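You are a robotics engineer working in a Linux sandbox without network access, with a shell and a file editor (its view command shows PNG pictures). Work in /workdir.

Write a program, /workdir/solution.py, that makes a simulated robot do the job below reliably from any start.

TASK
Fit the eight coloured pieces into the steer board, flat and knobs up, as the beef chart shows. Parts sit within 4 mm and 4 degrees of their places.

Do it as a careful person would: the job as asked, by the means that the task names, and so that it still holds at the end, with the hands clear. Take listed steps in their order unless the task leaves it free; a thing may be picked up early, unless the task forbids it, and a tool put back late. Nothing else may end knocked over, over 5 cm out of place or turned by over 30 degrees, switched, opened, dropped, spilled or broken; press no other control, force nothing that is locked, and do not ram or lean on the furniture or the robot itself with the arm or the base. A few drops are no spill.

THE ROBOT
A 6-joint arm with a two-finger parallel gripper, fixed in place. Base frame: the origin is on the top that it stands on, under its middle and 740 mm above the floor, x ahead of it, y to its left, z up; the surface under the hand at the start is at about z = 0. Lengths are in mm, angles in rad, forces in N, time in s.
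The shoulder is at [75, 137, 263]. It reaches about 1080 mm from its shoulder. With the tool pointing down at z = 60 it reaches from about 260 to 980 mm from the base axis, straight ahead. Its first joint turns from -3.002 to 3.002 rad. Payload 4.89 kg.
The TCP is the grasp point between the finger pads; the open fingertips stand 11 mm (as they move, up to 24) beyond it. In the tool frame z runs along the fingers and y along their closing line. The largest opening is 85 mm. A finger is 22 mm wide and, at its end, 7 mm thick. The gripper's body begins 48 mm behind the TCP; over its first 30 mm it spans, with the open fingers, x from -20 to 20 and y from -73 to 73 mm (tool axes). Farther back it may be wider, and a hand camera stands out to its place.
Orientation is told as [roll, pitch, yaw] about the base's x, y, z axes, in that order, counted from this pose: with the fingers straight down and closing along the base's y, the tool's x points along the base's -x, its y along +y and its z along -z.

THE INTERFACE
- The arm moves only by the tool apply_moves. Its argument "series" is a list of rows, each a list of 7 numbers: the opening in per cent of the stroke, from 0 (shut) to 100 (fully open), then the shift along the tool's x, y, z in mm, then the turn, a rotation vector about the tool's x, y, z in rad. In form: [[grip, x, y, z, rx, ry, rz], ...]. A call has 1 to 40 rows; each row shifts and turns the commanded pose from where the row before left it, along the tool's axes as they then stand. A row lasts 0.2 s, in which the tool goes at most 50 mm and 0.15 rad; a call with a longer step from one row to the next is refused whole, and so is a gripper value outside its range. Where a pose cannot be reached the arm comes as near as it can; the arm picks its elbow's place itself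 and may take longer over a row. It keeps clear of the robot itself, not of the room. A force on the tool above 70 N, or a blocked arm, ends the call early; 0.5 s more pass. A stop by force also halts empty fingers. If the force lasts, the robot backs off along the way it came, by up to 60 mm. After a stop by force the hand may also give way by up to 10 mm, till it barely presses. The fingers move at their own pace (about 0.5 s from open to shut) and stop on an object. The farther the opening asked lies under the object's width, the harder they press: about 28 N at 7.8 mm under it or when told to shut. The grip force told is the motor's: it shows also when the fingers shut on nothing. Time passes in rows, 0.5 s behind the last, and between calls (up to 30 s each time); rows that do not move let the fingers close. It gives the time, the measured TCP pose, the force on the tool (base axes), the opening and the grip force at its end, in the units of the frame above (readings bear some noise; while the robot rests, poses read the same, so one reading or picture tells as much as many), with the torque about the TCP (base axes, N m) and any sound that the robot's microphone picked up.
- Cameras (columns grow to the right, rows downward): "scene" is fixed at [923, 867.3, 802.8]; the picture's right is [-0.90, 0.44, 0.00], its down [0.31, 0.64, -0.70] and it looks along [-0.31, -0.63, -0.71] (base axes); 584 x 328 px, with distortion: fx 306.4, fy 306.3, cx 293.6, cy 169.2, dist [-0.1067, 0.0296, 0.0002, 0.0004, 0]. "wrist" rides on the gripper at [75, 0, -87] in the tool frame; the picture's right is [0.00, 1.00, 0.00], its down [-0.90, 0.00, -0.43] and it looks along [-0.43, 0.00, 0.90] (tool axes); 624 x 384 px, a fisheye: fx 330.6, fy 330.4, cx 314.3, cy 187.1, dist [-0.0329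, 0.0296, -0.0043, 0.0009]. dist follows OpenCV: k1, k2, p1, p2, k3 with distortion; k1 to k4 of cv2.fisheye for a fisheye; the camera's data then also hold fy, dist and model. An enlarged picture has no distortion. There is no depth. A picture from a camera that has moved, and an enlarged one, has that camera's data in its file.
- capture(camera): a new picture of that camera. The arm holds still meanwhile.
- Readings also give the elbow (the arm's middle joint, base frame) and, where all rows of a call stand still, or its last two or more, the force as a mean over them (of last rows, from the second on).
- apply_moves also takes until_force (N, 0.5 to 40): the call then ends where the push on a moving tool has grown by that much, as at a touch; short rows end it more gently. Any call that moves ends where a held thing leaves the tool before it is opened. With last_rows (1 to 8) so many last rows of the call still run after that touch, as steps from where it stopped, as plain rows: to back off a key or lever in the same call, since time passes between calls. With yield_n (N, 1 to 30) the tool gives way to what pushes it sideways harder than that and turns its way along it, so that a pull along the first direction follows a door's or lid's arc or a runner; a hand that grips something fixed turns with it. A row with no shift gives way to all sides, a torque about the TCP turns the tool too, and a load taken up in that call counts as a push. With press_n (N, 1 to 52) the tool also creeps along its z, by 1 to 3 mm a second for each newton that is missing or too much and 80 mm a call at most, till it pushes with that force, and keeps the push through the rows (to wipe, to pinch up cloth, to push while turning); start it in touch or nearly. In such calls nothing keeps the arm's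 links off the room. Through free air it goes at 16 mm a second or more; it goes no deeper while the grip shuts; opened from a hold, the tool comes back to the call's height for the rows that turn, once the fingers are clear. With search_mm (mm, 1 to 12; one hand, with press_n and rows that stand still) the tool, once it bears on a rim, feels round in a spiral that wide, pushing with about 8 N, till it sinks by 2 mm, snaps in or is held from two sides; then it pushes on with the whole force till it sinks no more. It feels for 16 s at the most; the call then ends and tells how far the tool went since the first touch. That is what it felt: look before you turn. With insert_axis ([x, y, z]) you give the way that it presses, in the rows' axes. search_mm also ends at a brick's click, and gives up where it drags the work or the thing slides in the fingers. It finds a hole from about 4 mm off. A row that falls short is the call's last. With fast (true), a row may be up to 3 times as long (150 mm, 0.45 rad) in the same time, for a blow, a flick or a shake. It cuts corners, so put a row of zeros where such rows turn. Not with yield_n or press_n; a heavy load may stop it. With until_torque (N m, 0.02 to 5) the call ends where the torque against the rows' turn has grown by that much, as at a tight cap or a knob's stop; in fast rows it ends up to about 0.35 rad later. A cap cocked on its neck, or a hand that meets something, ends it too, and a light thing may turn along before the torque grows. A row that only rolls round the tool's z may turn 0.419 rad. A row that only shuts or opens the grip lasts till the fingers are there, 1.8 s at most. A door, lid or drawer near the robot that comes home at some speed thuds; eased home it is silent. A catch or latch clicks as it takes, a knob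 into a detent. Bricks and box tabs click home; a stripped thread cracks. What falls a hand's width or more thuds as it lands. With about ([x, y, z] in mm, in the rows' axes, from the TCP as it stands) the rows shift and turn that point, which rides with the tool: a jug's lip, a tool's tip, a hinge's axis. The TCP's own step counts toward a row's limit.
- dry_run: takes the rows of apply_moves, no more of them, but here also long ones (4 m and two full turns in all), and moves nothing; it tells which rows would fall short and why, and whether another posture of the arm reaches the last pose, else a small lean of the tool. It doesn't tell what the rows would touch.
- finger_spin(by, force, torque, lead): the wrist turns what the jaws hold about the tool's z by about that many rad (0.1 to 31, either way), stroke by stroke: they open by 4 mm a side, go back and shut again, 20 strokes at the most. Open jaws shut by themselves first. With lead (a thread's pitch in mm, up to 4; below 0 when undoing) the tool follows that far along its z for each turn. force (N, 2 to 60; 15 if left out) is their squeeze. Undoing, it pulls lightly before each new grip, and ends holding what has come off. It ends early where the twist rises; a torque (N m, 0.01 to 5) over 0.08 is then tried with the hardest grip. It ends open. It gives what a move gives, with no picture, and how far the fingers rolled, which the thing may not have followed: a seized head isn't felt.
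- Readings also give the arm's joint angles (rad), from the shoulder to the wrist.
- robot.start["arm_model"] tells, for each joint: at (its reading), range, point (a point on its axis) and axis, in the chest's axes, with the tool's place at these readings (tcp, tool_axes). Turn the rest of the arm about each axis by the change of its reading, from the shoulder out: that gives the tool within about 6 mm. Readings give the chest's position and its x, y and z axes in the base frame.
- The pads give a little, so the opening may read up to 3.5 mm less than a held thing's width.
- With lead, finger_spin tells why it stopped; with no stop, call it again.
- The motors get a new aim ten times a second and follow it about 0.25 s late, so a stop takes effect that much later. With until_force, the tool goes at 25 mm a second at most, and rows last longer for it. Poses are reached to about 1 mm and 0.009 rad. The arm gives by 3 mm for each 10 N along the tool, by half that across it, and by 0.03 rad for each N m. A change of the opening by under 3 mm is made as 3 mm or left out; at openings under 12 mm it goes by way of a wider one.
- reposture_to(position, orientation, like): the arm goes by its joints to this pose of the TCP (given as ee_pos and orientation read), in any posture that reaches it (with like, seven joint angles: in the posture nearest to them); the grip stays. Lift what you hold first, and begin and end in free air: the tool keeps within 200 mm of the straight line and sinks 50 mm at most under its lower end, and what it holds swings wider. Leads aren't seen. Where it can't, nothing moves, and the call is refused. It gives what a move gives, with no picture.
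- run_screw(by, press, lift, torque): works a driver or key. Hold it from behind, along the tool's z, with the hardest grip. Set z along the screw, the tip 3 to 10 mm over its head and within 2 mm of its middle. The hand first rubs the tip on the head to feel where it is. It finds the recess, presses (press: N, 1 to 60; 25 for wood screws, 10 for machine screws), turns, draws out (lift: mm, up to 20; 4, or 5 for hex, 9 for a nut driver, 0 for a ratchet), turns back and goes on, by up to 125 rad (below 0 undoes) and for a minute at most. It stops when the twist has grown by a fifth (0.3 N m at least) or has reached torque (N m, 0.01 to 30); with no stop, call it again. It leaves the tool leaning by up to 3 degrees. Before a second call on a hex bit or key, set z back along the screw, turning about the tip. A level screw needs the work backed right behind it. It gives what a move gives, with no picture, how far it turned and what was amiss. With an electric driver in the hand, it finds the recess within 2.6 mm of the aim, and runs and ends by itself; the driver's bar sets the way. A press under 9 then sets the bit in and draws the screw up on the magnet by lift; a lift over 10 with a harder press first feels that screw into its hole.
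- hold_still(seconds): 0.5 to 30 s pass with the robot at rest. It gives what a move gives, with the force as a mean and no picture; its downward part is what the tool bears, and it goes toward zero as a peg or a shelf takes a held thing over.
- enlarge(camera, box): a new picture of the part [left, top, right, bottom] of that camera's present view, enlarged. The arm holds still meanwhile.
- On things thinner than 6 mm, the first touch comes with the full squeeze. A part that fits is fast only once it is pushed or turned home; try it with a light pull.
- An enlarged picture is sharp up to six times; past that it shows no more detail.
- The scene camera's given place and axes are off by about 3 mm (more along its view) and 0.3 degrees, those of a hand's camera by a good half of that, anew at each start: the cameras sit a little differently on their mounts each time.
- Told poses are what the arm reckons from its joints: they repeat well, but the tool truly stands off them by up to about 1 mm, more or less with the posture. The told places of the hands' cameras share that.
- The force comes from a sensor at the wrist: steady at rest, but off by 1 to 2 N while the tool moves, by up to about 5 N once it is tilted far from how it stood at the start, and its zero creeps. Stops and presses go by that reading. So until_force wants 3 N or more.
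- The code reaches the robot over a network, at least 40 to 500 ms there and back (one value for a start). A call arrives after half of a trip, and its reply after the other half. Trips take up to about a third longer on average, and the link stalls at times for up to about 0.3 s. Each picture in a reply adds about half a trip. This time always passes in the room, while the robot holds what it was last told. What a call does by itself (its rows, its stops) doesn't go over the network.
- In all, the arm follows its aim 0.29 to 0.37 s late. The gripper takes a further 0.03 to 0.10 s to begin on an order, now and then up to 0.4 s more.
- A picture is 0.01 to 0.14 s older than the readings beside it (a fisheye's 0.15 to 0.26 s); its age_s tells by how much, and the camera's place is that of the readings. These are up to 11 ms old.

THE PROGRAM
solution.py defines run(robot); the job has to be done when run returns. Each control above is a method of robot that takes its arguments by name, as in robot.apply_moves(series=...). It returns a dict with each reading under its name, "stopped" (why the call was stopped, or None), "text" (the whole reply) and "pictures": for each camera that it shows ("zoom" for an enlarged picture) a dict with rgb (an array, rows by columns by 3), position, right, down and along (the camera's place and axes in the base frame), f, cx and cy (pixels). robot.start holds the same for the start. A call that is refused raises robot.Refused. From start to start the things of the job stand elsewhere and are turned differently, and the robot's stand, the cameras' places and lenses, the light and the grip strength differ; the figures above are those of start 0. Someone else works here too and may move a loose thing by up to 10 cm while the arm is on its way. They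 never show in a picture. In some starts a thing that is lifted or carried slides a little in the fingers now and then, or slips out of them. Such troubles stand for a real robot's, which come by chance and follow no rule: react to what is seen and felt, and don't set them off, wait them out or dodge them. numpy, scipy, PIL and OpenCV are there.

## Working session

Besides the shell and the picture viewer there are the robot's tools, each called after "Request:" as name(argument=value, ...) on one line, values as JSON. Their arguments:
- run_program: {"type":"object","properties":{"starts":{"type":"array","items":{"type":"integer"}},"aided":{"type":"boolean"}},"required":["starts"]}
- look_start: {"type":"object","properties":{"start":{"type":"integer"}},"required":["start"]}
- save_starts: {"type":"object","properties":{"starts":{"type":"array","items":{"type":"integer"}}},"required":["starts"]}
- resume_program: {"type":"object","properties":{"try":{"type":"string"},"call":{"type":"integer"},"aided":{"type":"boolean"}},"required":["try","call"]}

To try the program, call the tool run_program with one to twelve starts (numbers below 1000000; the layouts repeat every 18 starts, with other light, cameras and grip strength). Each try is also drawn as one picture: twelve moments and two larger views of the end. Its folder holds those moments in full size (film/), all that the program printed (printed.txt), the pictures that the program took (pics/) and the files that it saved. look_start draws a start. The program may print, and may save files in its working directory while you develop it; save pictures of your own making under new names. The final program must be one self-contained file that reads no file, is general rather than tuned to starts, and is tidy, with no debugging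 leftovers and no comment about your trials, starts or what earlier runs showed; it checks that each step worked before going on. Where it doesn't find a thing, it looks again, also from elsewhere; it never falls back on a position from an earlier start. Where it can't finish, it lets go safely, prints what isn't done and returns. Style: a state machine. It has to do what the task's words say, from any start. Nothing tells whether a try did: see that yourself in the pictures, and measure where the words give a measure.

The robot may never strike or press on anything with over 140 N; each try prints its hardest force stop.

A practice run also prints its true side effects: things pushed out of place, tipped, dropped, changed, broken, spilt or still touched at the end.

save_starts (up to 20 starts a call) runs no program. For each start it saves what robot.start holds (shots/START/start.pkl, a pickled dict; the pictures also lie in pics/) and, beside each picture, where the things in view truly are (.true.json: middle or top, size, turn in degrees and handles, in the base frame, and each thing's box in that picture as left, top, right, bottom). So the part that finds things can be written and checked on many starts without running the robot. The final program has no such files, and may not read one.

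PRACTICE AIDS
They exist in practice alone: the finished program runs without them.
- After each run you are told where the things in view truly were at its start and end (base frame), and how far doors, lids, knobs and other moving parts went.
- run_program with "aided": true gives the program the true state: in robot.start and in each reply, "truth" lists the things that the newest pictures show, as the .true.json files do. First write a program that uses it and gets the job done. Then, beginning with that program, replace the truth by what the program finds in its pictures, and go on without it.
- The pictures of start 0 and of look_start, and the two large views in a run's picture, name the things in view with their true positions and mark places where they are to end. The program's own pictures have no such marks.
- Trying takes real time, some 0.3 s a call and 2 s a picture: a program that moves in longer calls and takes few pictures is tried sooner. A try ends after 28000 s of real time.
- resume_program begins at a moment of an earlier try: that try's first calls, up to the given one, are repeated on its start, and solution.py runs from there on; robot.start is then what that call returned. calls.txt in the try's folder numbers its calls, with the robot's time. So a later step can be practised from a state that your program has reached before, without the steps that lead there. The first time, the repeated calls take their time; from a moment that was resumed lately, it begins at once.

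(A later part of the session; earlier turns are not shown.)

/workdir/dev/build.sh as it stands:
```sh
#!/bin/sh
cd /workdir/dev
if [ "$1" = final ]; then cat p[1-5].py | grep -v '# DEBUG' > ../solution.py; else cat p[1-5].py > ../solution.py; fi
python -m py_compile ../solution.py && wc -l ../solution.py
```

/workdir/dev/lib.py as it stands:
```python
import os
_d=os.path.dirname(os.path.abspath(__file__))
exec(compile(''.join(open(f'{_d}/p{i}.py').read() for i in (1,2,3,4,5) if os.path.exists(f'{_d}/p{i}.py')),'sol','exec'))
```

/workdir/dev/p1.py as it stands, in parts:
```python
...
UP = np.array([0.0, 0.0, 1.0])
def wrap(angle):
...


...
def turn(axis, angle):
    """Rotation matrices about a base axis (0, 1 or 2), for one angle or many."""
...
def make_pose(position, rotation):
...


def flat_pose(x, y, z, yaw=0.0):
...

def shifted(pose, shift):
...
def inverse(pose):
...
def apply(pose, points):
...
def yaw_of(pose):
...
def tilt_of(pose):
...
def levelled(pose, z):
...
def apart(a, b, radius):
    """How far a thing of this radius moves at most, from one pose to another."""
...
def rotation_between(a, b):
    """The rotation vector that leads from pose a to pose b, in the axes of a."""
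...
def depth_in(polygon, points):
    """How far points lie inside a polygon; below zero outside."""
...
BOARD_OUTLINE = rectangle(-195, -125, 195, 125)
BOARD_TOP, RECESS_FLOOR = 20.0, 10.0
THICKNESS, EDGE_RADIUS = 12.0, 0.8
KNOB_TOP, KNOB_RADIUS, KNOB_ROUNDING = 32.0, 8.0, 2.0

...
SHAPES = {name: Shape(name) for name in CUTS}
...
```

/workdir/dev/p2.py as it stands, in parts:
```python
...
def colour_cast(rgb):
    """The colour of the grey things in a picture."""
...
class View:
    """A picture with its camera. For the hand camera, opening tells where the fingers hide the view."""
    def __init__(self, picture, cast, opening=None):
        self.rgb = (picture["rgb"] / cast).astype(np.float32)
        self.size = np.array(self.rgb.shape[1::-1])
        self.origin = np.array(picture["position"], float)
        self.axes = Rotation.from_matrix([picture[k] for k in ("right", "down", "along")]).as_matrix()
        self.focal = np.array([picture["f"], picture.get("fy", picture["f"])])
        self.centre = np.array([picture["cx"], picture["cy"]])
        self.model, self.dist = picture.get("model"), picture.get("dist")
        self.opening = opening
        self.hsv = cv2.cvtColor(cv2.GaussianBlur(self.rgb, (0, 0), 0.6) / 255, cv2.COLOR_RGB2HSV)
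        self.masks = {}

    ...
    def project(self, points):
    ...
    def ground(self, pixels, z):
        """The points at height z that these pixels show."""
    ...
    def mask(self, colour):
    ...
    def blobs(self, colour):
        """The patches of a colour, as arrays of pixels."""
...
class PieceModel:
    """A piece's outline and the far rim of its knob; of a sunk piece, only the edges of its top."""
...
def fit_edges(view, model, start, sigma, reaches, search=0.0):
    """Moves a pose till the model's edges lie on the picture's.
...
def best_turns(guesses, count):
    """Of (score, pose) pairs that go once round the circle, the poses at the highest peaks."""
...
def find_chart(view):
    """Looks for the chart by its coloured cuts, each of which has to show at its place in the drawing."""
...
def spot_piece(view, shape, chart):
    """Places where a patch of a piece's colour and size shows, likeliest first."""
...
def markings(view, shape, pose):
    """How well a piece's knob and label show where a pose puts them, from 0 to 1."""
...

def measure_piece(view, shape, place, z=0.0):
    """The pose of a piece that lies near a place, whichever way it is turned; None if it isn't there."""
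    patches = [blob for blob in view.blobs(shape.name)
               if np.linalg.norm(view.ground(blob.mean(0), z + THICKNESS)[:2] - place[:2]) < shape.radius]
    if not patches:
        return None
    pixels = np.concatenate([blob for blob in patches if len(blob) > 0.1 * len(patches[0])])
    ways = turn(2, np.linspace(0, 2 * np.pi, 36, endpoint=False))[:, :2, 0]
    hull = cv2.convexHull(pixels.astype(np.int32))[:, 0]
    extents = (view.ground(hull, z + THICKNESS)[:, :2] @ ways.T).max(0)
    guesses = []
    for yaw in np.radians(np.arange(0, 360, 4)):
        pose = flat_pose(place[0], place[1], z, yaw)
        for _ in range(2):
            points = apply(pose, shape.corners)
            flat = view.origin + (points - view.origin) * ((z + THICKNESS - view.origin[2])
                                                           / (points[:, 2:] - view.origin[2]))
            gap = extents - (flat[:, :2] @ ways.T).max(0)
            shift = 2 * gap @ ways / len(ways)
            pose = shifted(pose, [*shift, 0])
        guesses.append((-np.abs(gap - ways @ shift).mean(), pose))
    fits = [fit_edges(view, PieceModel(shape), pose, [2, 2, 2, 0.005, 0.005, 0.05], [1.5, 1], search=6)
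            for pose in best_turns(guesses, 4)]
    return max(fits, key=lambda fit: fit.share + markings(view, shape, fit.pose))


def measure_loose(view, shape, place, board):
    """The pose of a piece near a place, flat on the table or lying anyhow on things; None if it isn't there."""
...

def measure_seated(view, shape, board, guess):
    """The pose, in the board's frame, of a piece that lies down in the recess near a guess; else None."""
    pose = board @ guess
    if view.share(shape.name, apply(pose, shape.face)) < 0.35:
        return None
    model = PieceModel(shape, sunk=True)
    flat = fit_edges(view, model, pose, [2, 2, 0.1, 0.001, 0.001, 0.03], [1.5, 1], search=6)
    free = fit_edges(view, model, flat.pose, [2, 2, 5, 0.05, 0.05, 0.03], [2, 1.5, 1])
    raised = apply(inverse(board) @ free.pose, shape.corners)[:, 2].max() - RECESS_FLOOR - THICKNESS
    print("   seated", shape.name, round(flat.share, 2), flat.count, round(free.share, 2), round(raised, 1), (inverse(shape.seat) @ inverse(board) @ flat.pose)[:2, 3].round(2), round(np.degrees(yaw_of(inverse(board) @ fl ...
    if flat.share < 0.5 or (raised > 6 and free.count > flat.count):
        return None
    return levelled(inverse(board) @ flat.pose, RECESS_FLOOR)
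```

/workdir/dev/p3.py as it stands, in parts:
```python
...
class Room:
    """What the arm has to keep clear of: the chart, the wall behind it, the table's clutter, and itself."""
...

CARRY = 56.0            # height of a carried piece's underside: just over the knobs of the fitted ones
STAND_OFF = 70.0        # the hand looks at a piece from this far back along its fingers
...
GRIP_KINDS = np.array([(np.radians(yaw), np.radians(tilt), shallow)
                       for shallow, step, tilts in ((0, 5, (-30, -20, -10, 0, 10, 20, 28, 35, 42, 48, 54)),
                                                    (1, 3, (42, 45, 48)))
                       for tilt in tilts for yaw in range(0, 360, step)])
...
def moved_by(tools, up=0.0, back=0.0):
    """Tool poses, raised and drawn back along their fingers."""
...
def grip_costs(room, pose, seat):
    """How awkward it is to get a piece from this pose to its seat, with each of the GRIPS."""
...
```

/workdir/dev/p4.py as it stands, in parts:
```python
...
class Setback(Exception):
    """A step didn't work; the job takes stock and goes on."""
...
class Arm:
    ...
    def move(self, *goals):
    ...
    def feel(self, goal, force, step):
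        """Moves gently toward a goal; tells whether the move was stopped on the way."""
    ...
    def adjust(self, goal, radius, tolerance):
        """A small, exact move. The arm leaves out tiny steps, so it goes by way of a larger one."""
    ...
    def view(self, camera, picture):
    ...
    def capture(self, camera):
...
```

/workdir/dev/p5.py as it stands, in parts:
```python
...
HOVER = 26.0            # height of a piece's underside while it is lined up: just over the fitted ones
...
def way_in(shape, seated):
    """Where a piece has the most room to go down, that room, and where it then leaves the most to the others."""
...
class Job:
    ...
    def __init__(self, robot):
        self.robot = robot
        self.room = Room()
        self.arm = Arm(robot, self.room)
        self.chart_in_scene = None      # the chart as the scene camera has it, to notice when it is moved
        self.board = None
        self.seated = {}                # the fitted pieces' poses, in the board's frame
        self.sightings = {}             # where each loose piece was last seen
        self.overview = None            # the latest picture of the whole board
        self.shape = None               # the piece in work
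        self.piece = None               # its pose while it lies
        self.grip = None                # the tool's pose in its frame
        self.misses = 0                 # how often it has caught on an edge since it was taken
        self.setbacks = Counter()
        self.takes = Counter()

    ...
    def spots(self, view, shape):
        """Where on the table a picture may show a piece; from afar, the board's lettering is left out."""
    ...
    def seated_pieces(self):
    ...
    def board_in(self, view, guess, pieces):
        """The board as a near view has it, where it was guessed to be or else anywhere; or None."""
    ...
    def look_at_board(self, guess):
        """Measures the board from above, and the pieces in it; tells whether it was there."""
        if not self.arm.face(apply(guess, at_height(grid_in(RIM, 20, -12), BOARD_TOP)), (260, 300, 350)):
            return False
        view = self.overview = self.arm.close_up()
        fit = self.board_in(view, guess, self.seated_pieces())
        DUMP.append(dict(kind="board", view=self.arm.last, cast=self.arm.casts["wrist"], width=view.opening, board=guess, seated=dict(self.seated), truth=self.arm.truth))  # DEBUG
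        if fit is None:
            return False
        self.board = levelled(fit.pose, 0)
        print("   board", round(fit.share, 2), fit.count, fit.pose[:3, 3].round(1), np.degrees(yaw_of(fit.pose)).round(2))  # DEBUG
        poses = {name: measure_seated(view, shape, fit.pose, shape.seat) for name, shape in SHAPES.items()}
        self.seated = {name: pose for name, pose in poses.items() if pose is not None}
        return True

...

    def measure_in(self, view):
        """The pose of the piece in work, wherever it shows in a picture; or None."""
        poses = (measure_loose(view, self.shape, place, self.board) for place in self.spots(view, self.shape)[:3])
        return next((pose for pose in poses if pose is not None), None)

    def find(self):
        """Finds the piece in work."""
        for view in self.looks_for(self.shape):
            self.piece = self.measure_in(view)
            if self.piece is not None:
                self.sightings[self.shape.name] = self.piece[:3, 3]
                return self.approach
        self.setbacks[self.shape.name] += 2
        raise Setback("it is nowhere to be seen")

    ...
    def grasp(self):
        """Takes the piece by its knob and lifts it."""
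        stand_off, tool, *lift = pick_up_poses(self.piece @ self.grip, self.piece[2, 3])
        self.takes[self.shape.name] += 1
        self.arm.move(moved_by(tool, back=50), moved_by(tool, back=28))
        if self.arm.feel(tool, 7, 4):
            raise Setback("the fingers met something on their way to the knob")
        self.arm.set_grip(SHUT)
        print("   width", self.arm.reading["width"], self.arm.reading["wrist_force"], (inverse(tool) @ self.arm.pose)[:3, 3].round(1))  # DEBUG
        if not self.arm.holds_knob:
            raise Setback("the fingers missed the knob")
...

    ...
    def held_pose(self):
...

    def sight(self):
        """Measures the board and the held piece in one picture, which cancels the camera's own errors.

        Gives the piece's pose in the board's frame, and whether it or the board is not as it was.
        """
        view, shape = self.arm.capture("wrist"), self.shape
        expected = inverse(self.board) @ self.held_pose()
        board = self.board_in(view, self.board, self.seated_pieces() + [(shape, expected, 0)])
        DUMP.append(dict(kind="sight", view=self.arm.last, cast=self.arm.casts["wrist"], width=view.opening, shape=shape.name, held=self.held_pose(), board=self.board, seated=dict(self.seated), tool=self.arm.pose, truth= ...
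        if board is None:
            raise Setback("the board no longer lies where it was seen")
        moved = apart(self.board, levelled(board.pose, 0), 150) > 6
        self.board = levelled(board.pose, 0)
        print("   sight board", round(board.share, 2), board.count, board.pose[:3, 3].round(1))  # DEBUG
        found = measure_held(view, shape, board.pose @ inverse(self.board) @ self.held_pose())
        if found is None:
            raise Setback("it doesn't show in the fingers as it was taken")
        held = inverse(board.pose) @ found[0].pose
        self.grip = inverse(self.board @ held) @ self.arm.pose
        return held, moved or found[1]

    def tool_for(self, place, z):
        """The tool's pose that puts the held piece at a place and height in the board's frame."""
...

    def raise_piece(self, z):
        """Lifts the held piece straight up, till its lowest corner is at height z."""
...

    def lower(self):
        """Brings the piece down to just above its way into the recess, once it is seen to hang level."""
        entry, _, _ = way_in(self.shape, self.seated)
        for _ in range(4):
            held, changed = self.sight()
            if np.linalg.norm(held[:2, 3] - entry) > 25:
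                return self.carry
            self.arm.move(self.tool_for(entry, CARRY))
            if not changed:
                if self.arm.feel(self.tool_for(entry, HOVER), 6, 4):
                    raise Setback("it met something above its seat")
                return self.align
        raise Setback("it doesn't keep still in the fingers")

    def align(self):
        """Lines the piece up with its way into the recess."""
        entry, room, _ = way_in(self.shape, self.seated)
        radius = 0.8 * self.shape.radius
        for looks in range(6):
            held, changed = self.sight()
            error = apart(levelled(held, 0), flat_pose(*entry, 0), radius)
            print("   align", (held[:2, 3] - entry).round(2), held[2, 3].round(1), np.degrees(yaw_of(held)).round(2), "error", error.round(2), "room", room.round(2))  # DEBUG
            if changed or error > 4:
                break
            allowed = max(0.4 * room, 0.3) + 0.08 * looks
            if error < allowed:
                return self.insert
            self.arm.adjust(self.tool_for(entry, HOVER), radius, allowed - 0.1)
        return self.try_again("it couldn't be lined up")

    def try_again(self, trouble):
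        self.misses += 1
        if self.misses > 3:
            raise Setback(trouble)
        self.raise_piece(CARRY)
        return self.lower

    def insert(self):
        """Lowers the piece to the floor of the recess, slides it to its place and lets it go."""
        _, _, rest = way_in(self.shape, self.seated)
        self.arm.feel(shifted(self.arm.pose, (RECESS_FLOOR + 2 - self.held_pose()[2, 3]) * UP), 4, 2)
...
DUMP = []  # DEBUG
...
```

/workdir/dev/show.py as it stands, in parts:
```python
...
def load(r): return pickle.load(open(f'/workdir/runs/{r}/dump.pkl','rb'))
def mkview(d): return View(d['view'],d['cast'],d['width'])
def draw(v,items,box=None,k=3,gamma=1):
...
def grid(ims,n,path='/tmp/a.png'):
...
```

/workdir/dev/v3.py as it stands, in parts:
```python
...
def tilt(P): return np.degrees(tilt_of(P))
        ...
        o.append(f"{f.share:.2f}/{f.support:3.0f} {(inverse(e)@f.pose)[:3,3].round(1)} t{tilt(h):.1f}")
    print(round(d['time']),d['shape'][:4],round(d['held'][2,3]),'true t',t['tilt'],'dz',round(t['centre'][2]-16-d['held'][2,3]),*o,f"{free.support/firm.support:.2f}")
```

```bash
cd /workdir/dev; sed -i 's/32.0, 8.0, 2.0/32.0, 8.0, 2.3/' p1.py; python - <<'E'
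s=open('v3.py').read()
s=s.replace("    print(round(d['time'])","    if t['tilt']>1 or free.support>1.06*firm.support or firm.share<0.85 or tilt(inverse(b.pose)@free.pose)>1.2: print(round(d['time'])")
open('v3.py','w').write(s)
E
python v3.py 013_start17 013_start7 | tr -s ' '
```

```text
64 roun 56 true t 1 dz 1 1.00/280 [ 0.3 -1.7 0. ] t0.6 1.00/297 [ 0.2 -1.8 0.2] t0.9 1.06
173 sirl 56 true t 0 dz 0 0.99/166 [ 1.2 -0.5 0. ] t0.2 0.99/174 [ 1. -0.5 0. ] t1.2 1.05
210 rib 56 true t 0 dz -1 0.83/176 [-0.2 -1.6 -0. ] t0.1 0.82/175 [-0.1 -1.6 -0.2] t0.4 0.99
246 loin 58 true t 0 dz 0 1.00/120 [ 1.2 -1.4 -0. ] t0.4 0.94/124 [ 0.9 -0.6 2.3] t1.3 1.03
284 bris 55 true t 0 dz 0 1.00/132 [ 1.2 -0.4 0. ] t0.2 0.99/134 [ 1. -0.5 -0.6] t1.7 1.02
375 plat 55 true t 1 dz 1 0.99/143 [ 0.9 -0.3 0.1] t0.5 1.00/169 [ 0.6 -0.1 0.9] t0.4 1.18
379 plat 26 true t 0 dz 1 1.00/156 [-0.1 0.3 0.1] t0.2 0.93/164 [-1.1 -0.3 2. ] t1.5 1.05
381 plat 57 true t 0 dz -2 0.80/127 [-4.2 0.7 -0. ] t2.7 1.00/169 [-3. 0.4 -2. ] t0.4 1.32
386 plat 26 true t 1 dz 0 1.00/161 [ 0. -0.3 0.1] t0.3 1.00/172 [-0.1 -0.3 0.5] t0.7 1.06
388 plat 57 true t 0 dz -2 0.79/127 [-4.1 0.7 -0. ] t2.0 1.00/170 [-3.3 0.5 -1.7] t0.2 1.34
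396 plat 57 true t 1 dz -1 0.85/136 [-4.4 0.2 -0. ] t1.8 1.00/168 [-3.8 0.1 -0.9] t0.7 1.23
401 plat 27 true t 0 dz -1 0.94/153 [-0.1 -0.3 0. ] t0.6 0.92/164 [-0.6 -0.1 0.8] t1.6 1.07
409 plat 26 true t 1 dz 0 0.99/157 [ 0.3 -0.3 0.1] t0.1 0.98/166 [-0. -0.1 0.7] t0.5 1.06
456 plat 26 true t 0 dz 0 0.96/156 [ 0.1 -0.3 0. ] t0.4 0.99/172 [-0.1 -0.3 0.5] t1.3 1.10
458 plat 57 true t 0 dz -2 0.83/139 [-4.3 0.2 -0. ] t1.8 1.00/180 [-3.5 0. -1.5] t0.0 1.30
465 plat 57 true t 0 dz -1 0.84/137 [-4.1 0.3 -0. ] t2.1 1.00/178 [-3.5 0.2 -1.2] t0.5 1.30
470 plat 26 true t 1 dz 0 1.00/162 [ 0.2 -0.5 0. ] t0.2 0.99/169 [ 0. -0.6 0.3] t1.3 1.04
472 plat 57 true t 0 dz -2 0.82/137 [-4.2 0.7 -0. ] t2.2 1.00/179 [-3.4 0.5 -1.4] t0.5 1.31
520 plat 56 true t 11 dz -12 0.37/ 44 [-4.1 4.4 -0. ] t0.3 0.97/178 [ 0.3 3.9 -10.1] t10.0 4.00
523 plat 56 true t 3 dz -3 0.86/122 [-0.4 -0.1 -0. ] t0.7 0.96/172 [-0.4 -0.7 -2.1] t2.9 1.41
567 flan 56 true t 4 dz 0 0.81/129 [ 0.3 0.4 -0. ] t0.3 0.99/177 [ 1.1 0.7 -0.3] t3.8 1.38
607 plat 26 true t 0 dz 0 0.89/153 [ 0.3 -0.4 0. ] t0.2 0.92/165 [-0.4 -0.1 1.1] t1.5 1.08
609 plat 57 true t 0 dz -2 0.79/136 [-0. 0.4 -0. ] t1.0 1.00/179 [ 0.6 0. -1.4] t0.8 1.31
616 plat 57 true t 1 dz -1 0.81/129 [-4. 0.4 -0. ] t2.5 1.00/177 [-3. 0.2 -1.4] t0.6 1.38
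622 plat 26 true t 1 dz -1 0.88/151 [-0.1 -0.5 -0. ] t0.1 1.00/178 [-0. 0.7 -0.4] t1.2 1.18
623 plat 57 true t 1 dz 0 1.00/162 [-0.1 -0.5 0.1] t1.8 1.00/176 [-0.1 -0.7 0.1] t0.2 1.09
627 plat 26 true t 2 dz 1 1.00/163 [ 0.1 -0.5 0.1] t0.2 1.00/179 [-0. -0.6 0.2] t2.1 1.10
629 plat 26 true t 1 dz 0 0.99/175 [ 0.2 0.4 -0. ] t0.3 0.92/162 [-0.5 -0.4 1.3] t2.5 0.92
673 plat 56 true t 3 dz -1 0.95/150 [-0.5 0.4 -0.1] t0.2 0.99/182 [-0. 0.7 -0.9] t2.9 1.22
677 plat 26 true t 3 dz -2 0.90/137 [-0.3 0.4 -0. ] t0.5 1.00/183 [ 0.1 0.7 -1. ] t3.3 1.34
678 plat 26 true t 3 dz -1 0.85/135 [-3.5 0.1 -0.1] t0.3 0.97/169 [-3.3 0.4 -0.9] t3.7 1.26
685 plat 26 true t 3 dz -1 0.96/141 [-4.1 -0.1 -0. ] t0.1 0.96/167 [-3.1 0.2 -0.9] t3.8 1.18
689 plat 57 true t 10 dz -1 0.48/ 71 [-5.8 -0.9 0. ] t0.1 0.92/144 [-7.4 -1.2 0.8] t6.1 2.02
690 plat 56 true t 7 dz -1 0.76/119 [ 0.5 -0.4 0. ] t0.3 0.98/169 [-0.6 -1. -1.5] t6.6 1.42
694 plat 26 true t 7 dz -1 0.77/134 [-3.7 -0.6 0. ] t0.5 0.98/171 [-0.9 -0. -2. ] t6.9 1.27
699 plat 26 true t 7 dz -1 0.64/101 [-0.1 0.1 -0. ] t0.1 0.98/159 [-0.7 -0.2 -2. ] t5.7 1.58
169 sirl 55 true t 0 dz 0 1.00/171 [-0.2 -0.3 -0.1] t0.3 1.00/187 [ 0. -0.4 -0.6] t0.3 1.09
223 rib 57 true t 1 dz 1 0.91/143 [-0.2 0.7 0. ] t0.4 0.99/174 [-0.5 0.5 1.2] t1.0 1.22
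229 rib 25 true t 0 dz 2 0.90/151 [-0.2 -0.2 0. ] t0.1 0.97/177 [-0.5 -0.4 1. ] t0.7 1.18
579 chuc 55 true t 2 dz -3 0.77/160 [-0.3 -3.1 -0.1] t0.4 0.99/254 [-0.1 -0.7 -3.4] t1.8 1.59
```

```bash
cd /workdir/dev; cat > v5.py <<'E'
from show import *
D=load('013_start7'); ims=[]
for d in D:
    if d['kind']!='stand' or d['shape']!='chuck': continue
    v=mkview(d); sh=SHAPES['chuck']; T={t['name'].split()[0]:t for t in d['truth']}
    sp=spot_piece(v,sh,d['chart']); print(T['chuck']['centre'],T['chuck']['tilt'],sp,[len(b) for b in v.blobs('chuck')][:3])
    for p in sp[:2]: measure_loose(v,sh,p,d['board'])
    ims.append(draw(v,[],None,1)); 
    v.rgb=v.rgb*(0.3+0.7*v.mask(d['shape'])[...,None]); ims.append(draw(v,[],None,1))
grid(ims[2:10],4)
E
python v5.py | sed 's/np.float64(\([^)]*\))/\1/g'
```

```text
[374.0, -110.0, 16.0] 0 [array([ 373.19, -111.84,    6.  ])] [22056, 17]
   loose chuck [(2.1, 1.0)] [ 381.1 -112.2    3. ] 0.1
[469.0, -165.0, 26.0] 14 [array([ 476.98, -167.66,    6.  ])] [23057, 9]
   loose chuck [(1.99, 0.99), (1.76, 0.76), (1.99, 0.99), (1.75, 0.75)] [ 479.4 -165.4   14.7] 14.4
[469.0, -165.0, 26.0] 14 [array([ 476.88, -167.27,    6.  ])] [22681, 80, 18]
   loose chuck [(1.76, 0.76)] [ 482.3 -164.4   11. ] 16.1
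[469.0, -165.0, 26.0] 14 [array([ 476.84, -167.48,    6.  ])] [22977, 22, 14]
   loose chuck [(2.0, 1.0), (1.73, 0.73), (2.0, 1.0), (1.72, 0.72)] [ 479.  -165.6   14.9] 14.5
[469.0, -165.0, 26.0] 14 [array([ 474.83, -166.55,    6.  ])] [17321, 37]
   loose chuck [(1.78, 0.68), (1.67, 0.67), (1.99, 0.99), (1.62, 0.62)] [ 481.3 -167.6   15.2] 14.5
[469.0, -165.0, 26.0] 14 [array([ 477.6 , -168.27,    6.  ])] [20774, 74, 70]
   loose chuck [(1.98, 0.98), (1.99, 0.99), (1.98, 0.98), (1.99, 0.99)] [ 479.8 -165.8   14.5] 14.4
```

View /tmp/a.png

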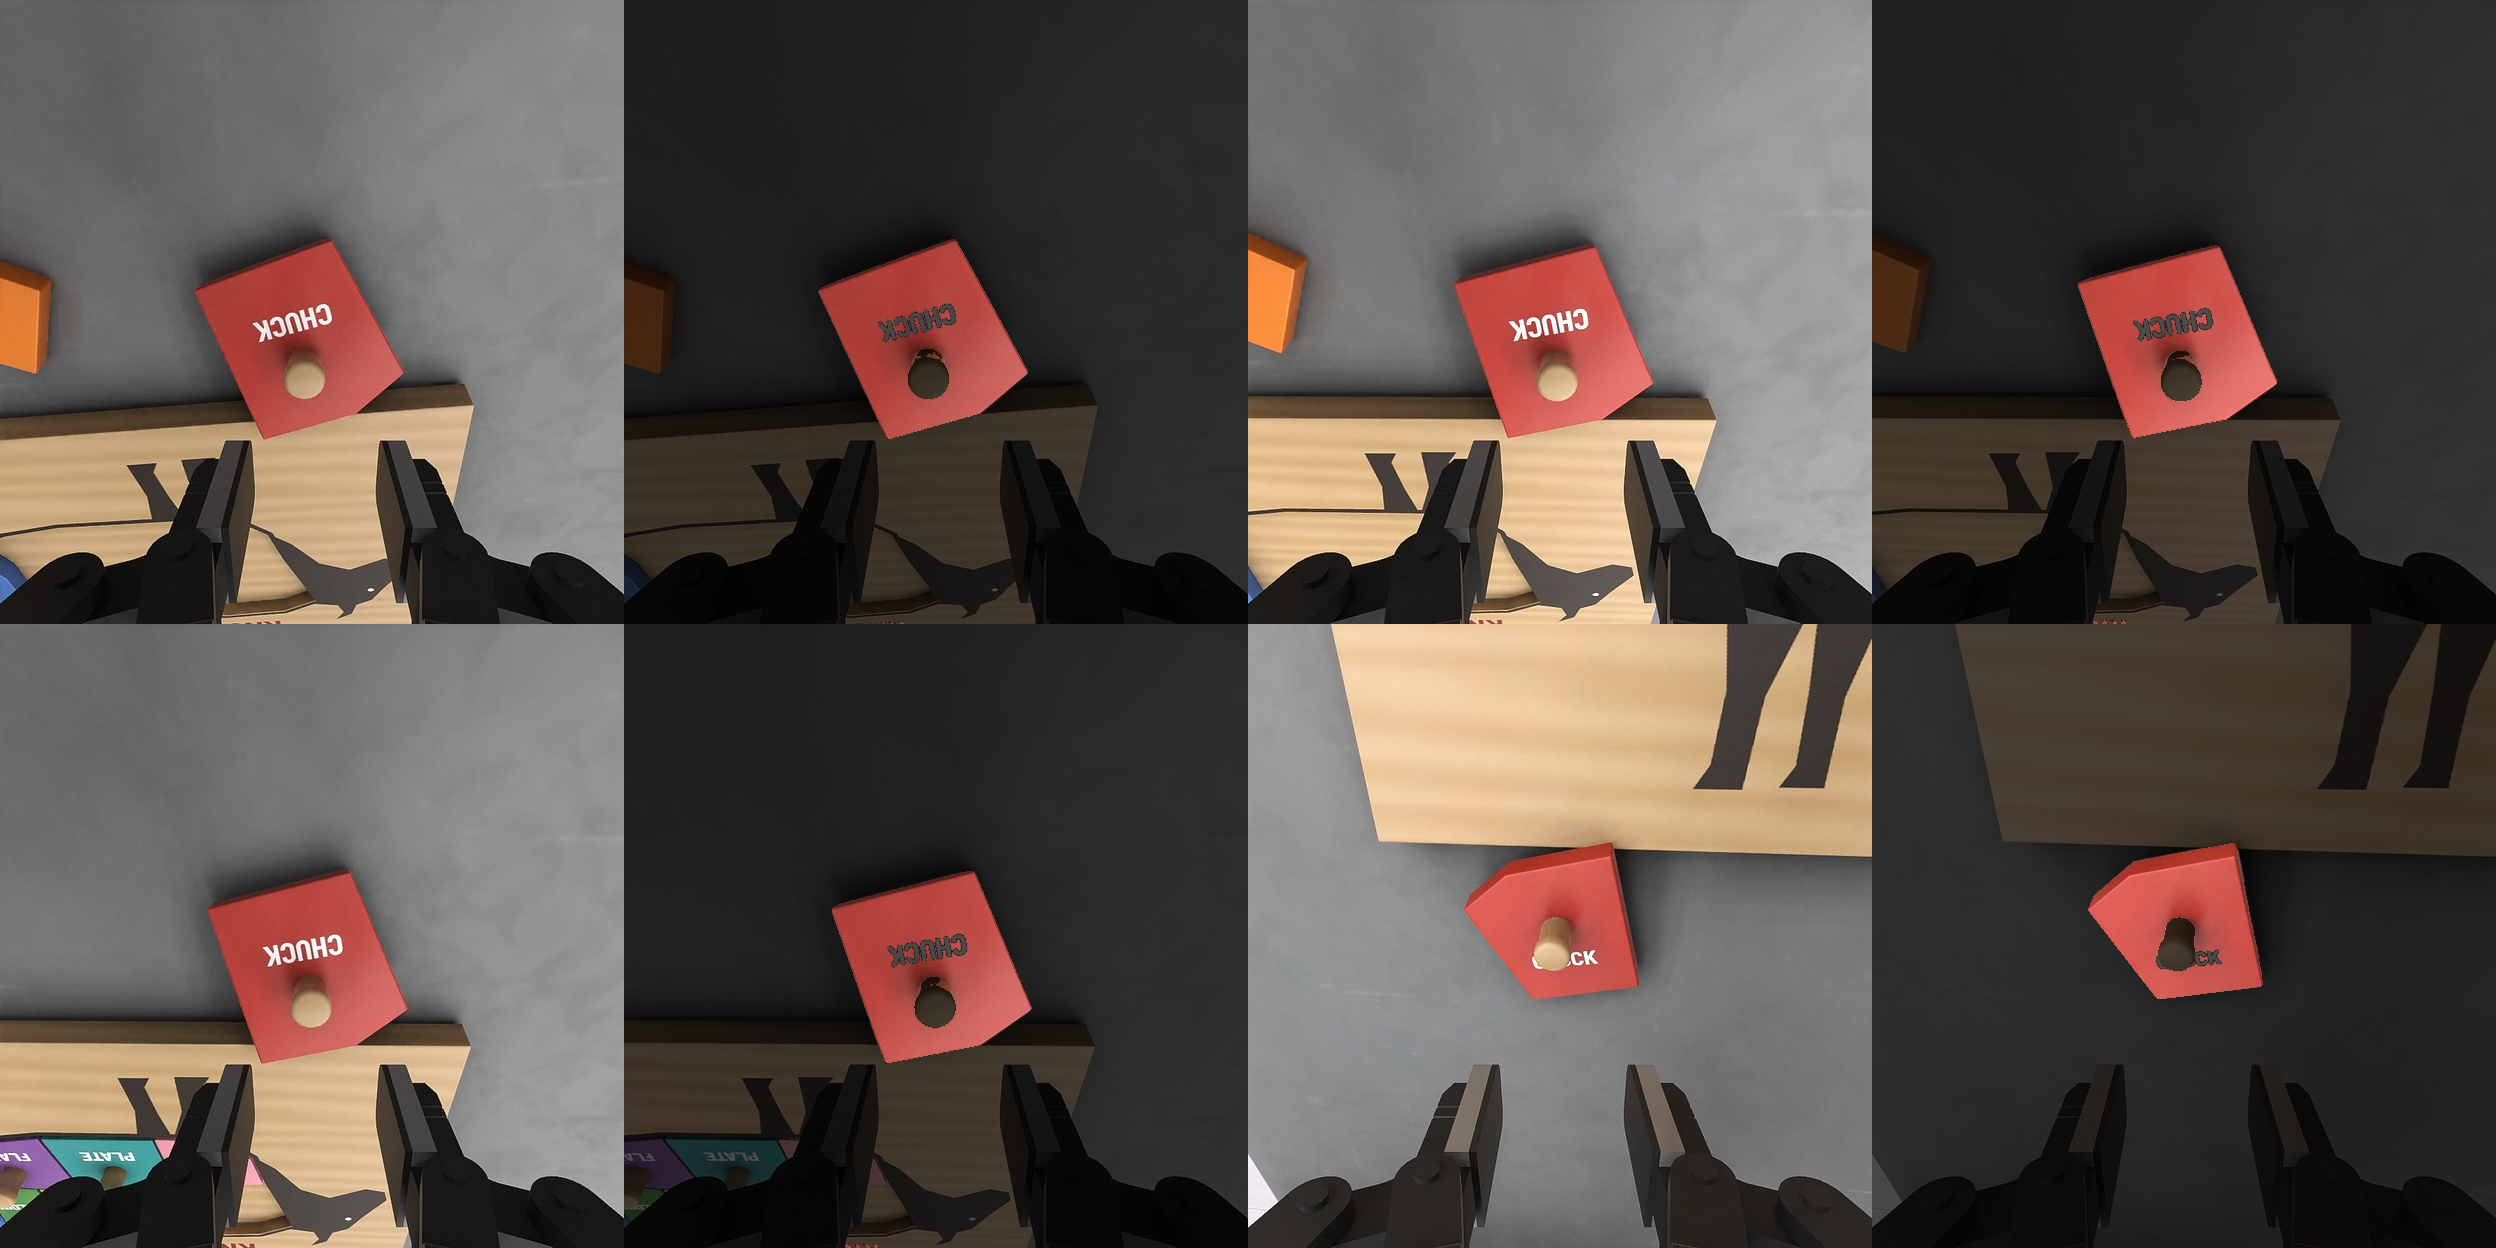

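```bash
cd /workdir/dev; python - <<'E'
s=open('p2.py').read()
old=s[s.index('def measure_piece('):s.index('def measure_seated(')]
new='''def match_outline(view, shape, pixels, place, sigma):
    """For each way that a piece may be turned: how well its outline can be made to match a patch, and its pose."""
    ways = turn(2, np.radians(np.arange(0, 360, 10)))[:, :2, 0]
    extents = (cv2.convexHull(pixels.astype(np.int32))[:, 0] @ ways.T).max(0) + 0.5
    yaws = np.radians(np.arange(0, 360, 10))
    noise = 0.02 * (extents + np.roll(extents, 18)).mean()
    sigma = np.array([50, 50, sigma[2], sigma[3], sigma[4], 0.15])

    def poses(moved):
        result = np.tile(np.eye(4), (len(yaws), 1, 1))
        result[:, :3, :3] = turn(2, yaws + moved[:, 5]) @ turn(1, moved[:, 4]) @ turn(0, moved[:, 3])
        result[:, :3, 3] = place + moved[:, :3]
        return result

    def gaps(moved):
        frames = poses(moved)
        corners = shape.corners @ frames[:, :3, :3].transpose(0, 2, 1) + frames[:, None, :3, 3]
        return np.c_[((view.project(corners) @ ways.T).max(1) - extents) / noise, moved / sigma]

    moved = np.zeros((len(yaws), 6))
    for _ in range(8):
        gap = gaps(moved)
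        slopes = np.stack([gaps(moved + d) - gap for d in np.diag(sigma * 1e-3)], -1) / (sigma * 1e-3)
        moved -= 0.8 * (np.linalg.pinv(slopes) @ gap[..., None])[..., 0]
    return list(zip(-(gaps(moved)**2).sum(1), poses(moved)))


def measure_loose(view, shape, place):
    """The pose of a piece near a place, flat on the table or lying anyhow on things; None if it isn't there."""
    patches = [blob for blob in view.blobs(shape.name)
               if np.linalg.norm(view.ground(blob.mean(0), place[2]) - place) < shape.radius]
    if not patches:
        return None
    pixels = np.concatenate([blob for blob in patches if len(blob) > 0.1 * len(patches[0])])
    best, pose = 0, None
    for z, sigma, bonus in ((0, [2, 2, 2, 0.005, 0.005, 0.05], 0.05), (18, [3, 3, 12, 0.2, 0.2, 0.06], 0)):
        start = shifted(np.eye(4), view.ground(pixels.mean(0), z + THICKNESS) - THICKNESS * UP)[:3, 3]
        for guess in best_turns(match_outline(view, shape, pixels, start, sigma), 4):
            fit = fit_edges(view, PieceModel(shape), guess, sigma, [2, 1.5, 1], search=8)
            score = fit.share + markings(view, shape, fit.pose) + bonus
            if fit.share > 0.6 and fit.count > 0.3 * len(shape.edge) and fit.pose[2, 3] > -8 and score > best:
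                best, pose = score, fit.pose
        if best > 1.9:
            break
    if pose is not None: print("   loose", shape.name, round(best, 2), pose[:3, 3].round(1), np.degrees(tilt_of(pose)).round(1))  # DEBUG
    return pose


def measure_held(view, shape, expected):
    """The pose of the piece in the fingers, where it may have turned, sunk or tipped; None if it doesn't show."""
    model, sigma = PieceModel(shape), [4, 4, 4, 0.12, 0.12, 0.1]
    firm = fit_edges(view, model, expected, [2, 2, 0.2, 0.002, 0.002, 0.03], [1.5, 1], search=7)
    free = fit_edges(view, model, expected, sigma, [2, 1.5], search=16)
    free = max((fit_edges(view, model, start, sigma, [2, 1.5, 1, 1], search)
                for start, search in ((firm.pose, 0), (free.pose, 0), (free.pose, 5))), key=lambda fit: fit.support)
    print("   held", *[f"{f.share:.2f}/{f.support:.0f} {(inverse(expected) @ f.pose)[:3, 3].round(1)} {np.degrees(rotation_between(expected, f.pose)).round(1)}" for f in (firm, free)])  # DEBUG
    fit = free if free.support > 1.12 * firm.support else firm
    return fit.pose if fit.share > 0.7 else None


def still_held(view, shape, pose):
    """Whether the piece in the fingers shows just where it did."""
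    kept = fit_edges(view, PieceModel(shape), pose, [0.05] * 3 + [0.0005] * 3, [1])
    free = fit_edges(view, PieceModel(shape), pose, [1] * 3 + [0.03] * 3, [2, 1])
    print("   kept", round(kept.share, 2), round(kept.support / max(free.support, 1), 2))  # DEBUG
    return kept.share > 0.7 and kept.support > 0.8 * free.support


'''
s=s.replace(old,new)
s=s.replace("start = shifted(np.eye(4), view.ground(pixels.mean(0), z + THICKNESS) - THICKNESS * UP)[:3, 3]","start = view.ground(pixels.mean(0), z + THICKNESS) - THICKNESS * UP")
open('p2.py','w').write(s)
E
cat > v5.py <<'E'
from show import *
import time
for r in sys.argv[1:]:
  for d in load(r):
    if d['kind']!='stand': continue
    v=mkview(d); sh=SHAPES[d['shape']]; T={t['name'].split()[0]:t for t in d['truth']}; t=T[d['shape']]
    sp=spot_piece(v,sh,d['chart']); t0=time.time()
    p=measure_loose(v,sh,sp[0])
    c=(sh.outline.min(0)+sh.outline.max(0))/2
    print('       err',(apply(p,np.r_[c,16])-t['centre']).round(1),np.degrees(wrap(yaw_of(p)-np.radians(t['yaw']))).round(1),'true tilt',t['tilt'],round(time.time()-t0,2))
E
python v5.py 013_start17 013_start7 | paste - - | tr -s ' '
```

```text
 loose round 2.05 [321.9 464.8 -0.8] 0.1	 err [-1.4 -1.2 -0.8] 0.4 true tilt 0 0.14
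 loose round 2.0 [558.9 -10.6 16.1] 5.6	 err [-1.2 0.2 -0.6] 0.7 true tilt 6 0.35
 loose round 2.0 [558.9 -10.5 16.2] 5.7	 err [-1.2 0.3 -0.5] 0.7 true tilt 6 0.37
 loose chuck 2.05 [ 635.9 -364.3 -0.9] 0.1	 err [ 1.1 -0.3 -0.8] -0.2 true tilt 0 0.27
 loose chuck 2.05 [ 636.2 -374.8 -0.9] 0.0	 err [ 0.4 -0.8 -0.9] 0.6 true tilt 0 0.28
 loose sirloin 2.03 [827. 76.8 -0.7] 0.1	 err [-0.9 -2.2 -0.7] -0.3 true tilt 0 0.17
 loose rib 2.05 [ 690.7 -177.8 -1.7] 0.1	 err [-0.5 0.1 -1.7] 0.5 true tilt 0 0.24
 loose loin 2.0 [181.2 183. -0.3] 0.0	 err [-1.4 -1.2 -0.3] 0.6 true tilt 0 0.18
 loose brisket 2.05 [ 472. -298.4 -0.7] 0.1	 err [-1.6 -0.9 -0.7] 0.5 true tilt 0 0.15
 loose flank 2.05 [ 83.5 366.7 -2.1] 0.0	 err [ 0. -1.6 -2.1] 0.1 true tilt 0 0.2
 loose plate 2.05 [312.2 290.4 -1. ] 0.1	 err [ 0.4 -1.6 -1. ] -0.1 true tilt 0 0.22
 loose plate 2.04 [ 633. -149.9 -0.3] 0.1	 err [-0.7 0.3 -0.3] 0.1 true tilt 0 0.21
 loose plate 2.05 [ 633.9 -152.1 -0.3] 0.1	 err [-0.7 0.1 -0.3] 0.3 true tilt 0 0.23
 loose flank 2.0 [450.8 12.9 8.5] 0.1	 err [-1.2 0.3 -1.4] 0.4 true tilt 0 0.49
 loose plate 2.04 [ 637.9 -152.3 -0.4] 0.2	 err [-0.8 -0. -0.4] 0.5 true tilt 0 0.23
 loose plate 2.05 [ 436.5 -227. -1.1] 0.1	 err [-0.2 0.1 -1.1] 0.7 true tilt 0 0.22
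 loose round 2.05 [ 979.7 -389.3 2.4] 0.1	 err [-0.8 0.9 2.4] 0.4 true tilt 0 0.12
 loose chuck 2.05 [ 381.1 -112.2 3. ] 0.1	 err [0.6 0.6 3. ] -0.3 true tilt 0 0.28
 loose chuck 1.99 [ 479.3 -165.4 14.7] 14.4	 err [-0.3 1.4 2.5] 0.4 true tilt 14 0.51
 loose chuck 2.0 [ 479. -165.4 14.9] 14.4	 err [-0.6 1.5 2.7] 0.4 true tilt 14 0.49
 loose sirloin 2.04 [ 428.7 -412.6 3.3] 0.1	 err [0.1 0.8 3.3] 0.0 true tilt 0 0.15
 loose rib 2.05 [ 441. -314.3 2.9] 0.1	 err [ 0.4 -0.6 2.9] -0.1 true tilt 0 0.21
 loose loin 2.01 [ 989.8 -274.6 3.4] 0.1	 err [-0.4 0.3 3.4] -0.3 true tilt 0 0.16
 loose brisket 2.05 [ 169.5 -449.7 3.7] 0.1	 err [-0.5 0.7 3.7] 0.5 true tilt 0 0.16
 loose flank 1.93 [ 841.1 -117.7 1.8] 0.1	 err [1.3 0.9 1.8] 0.2 true tilt 0 0.23
 loose plate 2.0 [ 923.2 -601.3 3. ] 0.1	 err [-1. 2.1 3. ] -0.0 true tilt 0 0.26
 loose plate 2.05 [ 844.1 -329.4 3.5] 0.1	 err [1.1 1.1 3.4] -0.2 true tilt 0 0.18
 loose plate 2.05 [ 849.9 -335.9 2.9] 0.1	 err [1.2 0.9 2.9] 0.6 true tilt 0 0.18
 loose chuck 2.0 [ 479. -165.7 14.9] 14.4	 err [-0.7 1.2 2.7] 0.4 true tilt 14 0.48
 loose chuck 1.99 [ 481.3 -167.6 15.2] 14.5	 err [ 1.6 -0.8 3. ] 0.3 true tilt 14 0.54
 loose chuck 1.99 [ 479.6 -165.7 14.7] 14.4	 err [-0. 1. 2.5] 0.4 true tilt 14 0.54
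```

```bash
cd /workdir/dev; python - <<'E'
s=open('p5.py').read()
old=s[s.index('    def measure_in(self, view):'):s.index('    def find(self):')]
new='''    def measure_in(self, view):
        """The pose of the piece in work, wherever it shows in a picture; or None."""
        poses = (measure_loose(view, self.shape, place) for place in self.spots(view, self.shape)[:3])
        pose = next((pose for pose in poses if pose is not None), None)
        if pose is None:
            return None
        pose = shifted(pose, -self.height_error * UP)
        on_board = depth_in(BOARD_OUTLINE, apply(inverse(self.board), pose[:3, 3])) > 0
        level = min((RECESS_FLOOR, BOARD_TOP) if on_board else (0.0,), key=lambda z: abs(pose[2, 3] - z))
        return levelled(pose, level) if tilt_of(pose) < 0.04 and pose[2, 3] < level + 5 else pose

'''
s=s.replace(old,new)
s=s.replace('''        self.board = None
        self.seated = {}  ''','''        self.board = None
        self.height_error = 0.0         # how much too high the hand camera sees things
        self.seated = {}  ''')
s=s.replace('''        self.board = levelled(fit.pose, 0)
        print("   board"''','''        self.board, self.height_error = levelled(fit.pose, 0), fit.pose[2, 3]
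        print("   board"''')
s=s.replace('''        self.misses = 0                 #''','''        self.in_view = None             # its pose in the hand camera's frame, while it is held
        self.misses = 0                 #''')
s=s.replace('''        if self.arm.feel(tool, 7, 4):
            raise Setback("the fingers met something on their way to the knob")
''','''        if self.arm.feel(tool, 7, 4):
            if apart(self.arm.pose, tool, 0) > 5:
                raise Setback("the fingers met something on their way to the knob")
            self.arm.move(moved_by(self.arm.pose, back=3))
''')
old=s[s.index('    def sight(self)'):s.index('    def tool_for(')]
new='''    def sight(self):
        """A picture of the held piece, and the board as it shows there. Using both cancels the camera's errors."""
        view = self.arm.capture("wrist")
        held = self.shape, inverse(self.board) @ self.held_pose(), 0
        board = self.board_in(view, self.board, self.seated_pieces() + [held])
        DUMP.append(dict(kind="sight", view=self.arm.last, cast=self.arm.casts["wrist"], width=view.opening, shape=self.shape.name, held=self.held_pose(), board=self.board, seated=dict(self.seated), tool=self.arm.pose, truth=self.arm.truth, time=self.arm.reading["time"]))  # DEBUG
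        if board is None:
            raise Setback("the board no longer lies where it was seen")
        self.board = levelled(board.pose, 0)
        print("   sight board", round(board.share, 2), board.count, board.pose[:3, 3].round(1))  # DEBUG
        return view, board.pose

    def relate(self, view, board):
        """The held piece's pose in the frame of the board in a picture; also renews the grip's pose."""
        held = inverse(board) @ view.pose @ self.in_view
        self.grip = inverse(self.board @ held) @ self.arm.pose
        return held

'''
s=s.replace(old,new)
old=s[s.index('    def lower(self)'):s.index('    def try_again(')]
new='''    def lower(self):
        """Measures how the piece hangs in the fingers, then brings it down to just above its way into the recess."""
        entry, _, _ = way_in(self.shape, self.seated)
        view, board = self.sight()
        pose = measure_held(view, self.shape, board @ inverse(self.board) @ self.held_pose())
        if pose is None:
            raise Setback("it doesn't show in the fingers as it was taken")
        self.in_view = inverse(view.pose) @ pose
        if apart(self.relate(view, board), shifted(self.shape.seat, (CARRY - RECESS_FLOOR) * UP), 100) > 12:
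            self.count_miss("it doesn't keep still over its seat")
            self.raise_piece(CARRY)
            return self.carry
        self.arm.move(self.tool_for(entry, CARRY))
        if self.arm.feel(self.tool_for(entry, HOVER), 6, 4):
            raise Setback("it met something above its seat")
        return self.align

    def align(self):
        """Lines the piece up with its way into the recess."""
        entry, room, _ = way_in(self.shape, self.seated)
        radius = 0.8 * self.shape.radius
        for looks in range(6):
            view, board = self.sight()
            held = self.relate(view, board)
            error = apart(levelled(held, 0), flat_pose(*entry, 0), radius)
            print("   align", (held[:2, 3] - entry).round(2), held[2, 3].round(1), np.degrees(yaw_of(held)).round(2), "error", error.round(2), "room", room.round(2))  # DEBUG
            if error > 4 or (self.misses < 2 and not still_held(view, self.shape, view.pose @ self.in_view)):
                break
            allowed = max(0.4 * room, 0.3) + 0.08 * looks
            if error < allowed:
                return self.insert
            self.arm.adjust(self.tool_for(entry, HOVER), radius, allowed - 0.1)
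        return self.try_again("it couldn't be lined up")

    def count_miss(self, trouble):
        self.misses += 1
        if self.misses > 4:
            raise Setback(trouble)

'''
s=s.replace(old,new)
s=s.replace('''        self.misses += 1
        if self.misses > 3:
            raise Setback(trouble)
        self.raise_piece(CARRY)
        return self.lower
''','''        self.count_miss(trouble)
        self.raise_piece(CARRY)
        return self.carry
''')
s=s.replace("self.misses = 0                 # how often it has caught on an edge since it was taken","self.misses = 0                 # how often fitting it has been begun anew since it was taken")
open('p5.py','w').write(s)
s=open('p2.py').read()
s=s.replace('''        self.focal = np.array([picture["f"]''','''        self.pose = make_pose(self.origin, self.axes.T)
        self.focal = np.array([picture["f"]''')
open('p2.py','w').write(s)
s=open('p3.py').read()
s=s.replace("CARRY = 56.0            # height of a carried piece's underside: just over the knobs of the fitted ones","CARRY = 66.0            # height of a carried piece's underside: over the fitted ones' knobs, even if it sinks")
open('p3.py','w').write(s)
E
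./build.sh; cat > t_far.py <<'E'
from lib import *
import pickle,json
np.set_printoptions(precision=1,suppress=True,linewidth=200)
for s in range(18):
    d=pickle.load(open(f'../shots/{s}/start.pkl','rb')); p=d['pictures']['scene']
    T={t['name'].split()[0]:t for t in json.load(open(f'../shots/{s}/pics/000_scene.true.json'))['things']}
    room=Room(); room.chart=find_chart(View(p,colour_cast(p['rgb'])))
    if 'beef' in T: room.chart=flat_pose(*T['beef']['centre'][:2],0,np.radians(T['beef']['yaw']))
    B=flat_pose(*T['steer']['centre'][:2],0,np.radians(T['steer']['yaw'])); o=[]
    for n,sh in SHAPES.items():
        if n not in T: o.append(f'{n}:?'); continue
        c=(sh.outline.min(0)+sh.outline.max(0))/2
        P=flat_pose(*T[n]['centre'][:2],0,np.radians(T[n]['yaw']))@flat_pose(*-c,0)
        g=grip_costs(room,P,B@sh.seat); b=g.argmin()
        if g[b]>3: o.append(f'{n}:{g[b]:.1f} tilt{np.degrees(GRIP_KINDS[b,1]):.0f} sh{GRIP_KINDS[b,2]:.0f} r{np.linalg.norm(P[:2,3]):.0f}')
    print(s,o)
E
python t_far.py
```

```text
1597 ../solution.py
0 []
1 []
2 ['chuck:3.9 tilt28 sh0 r1086']
3 ['chuck:4.7 tilt28 sh0 r242']
4 []
5 ['round:5.5 tilt28 sh0 r1083']
6 ['round:4.3 tilt28 sh0 r1084']
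7 ['plate:20.9 tilt45 sh1 r1104']
8 ['round:16.0 tilt42 sh1 r1099']
9 []
10 []
11 []
12 []
13 []
14 []
15 ['loin:6.1 tilt28 sh0 r172']
16 []
17 []
```

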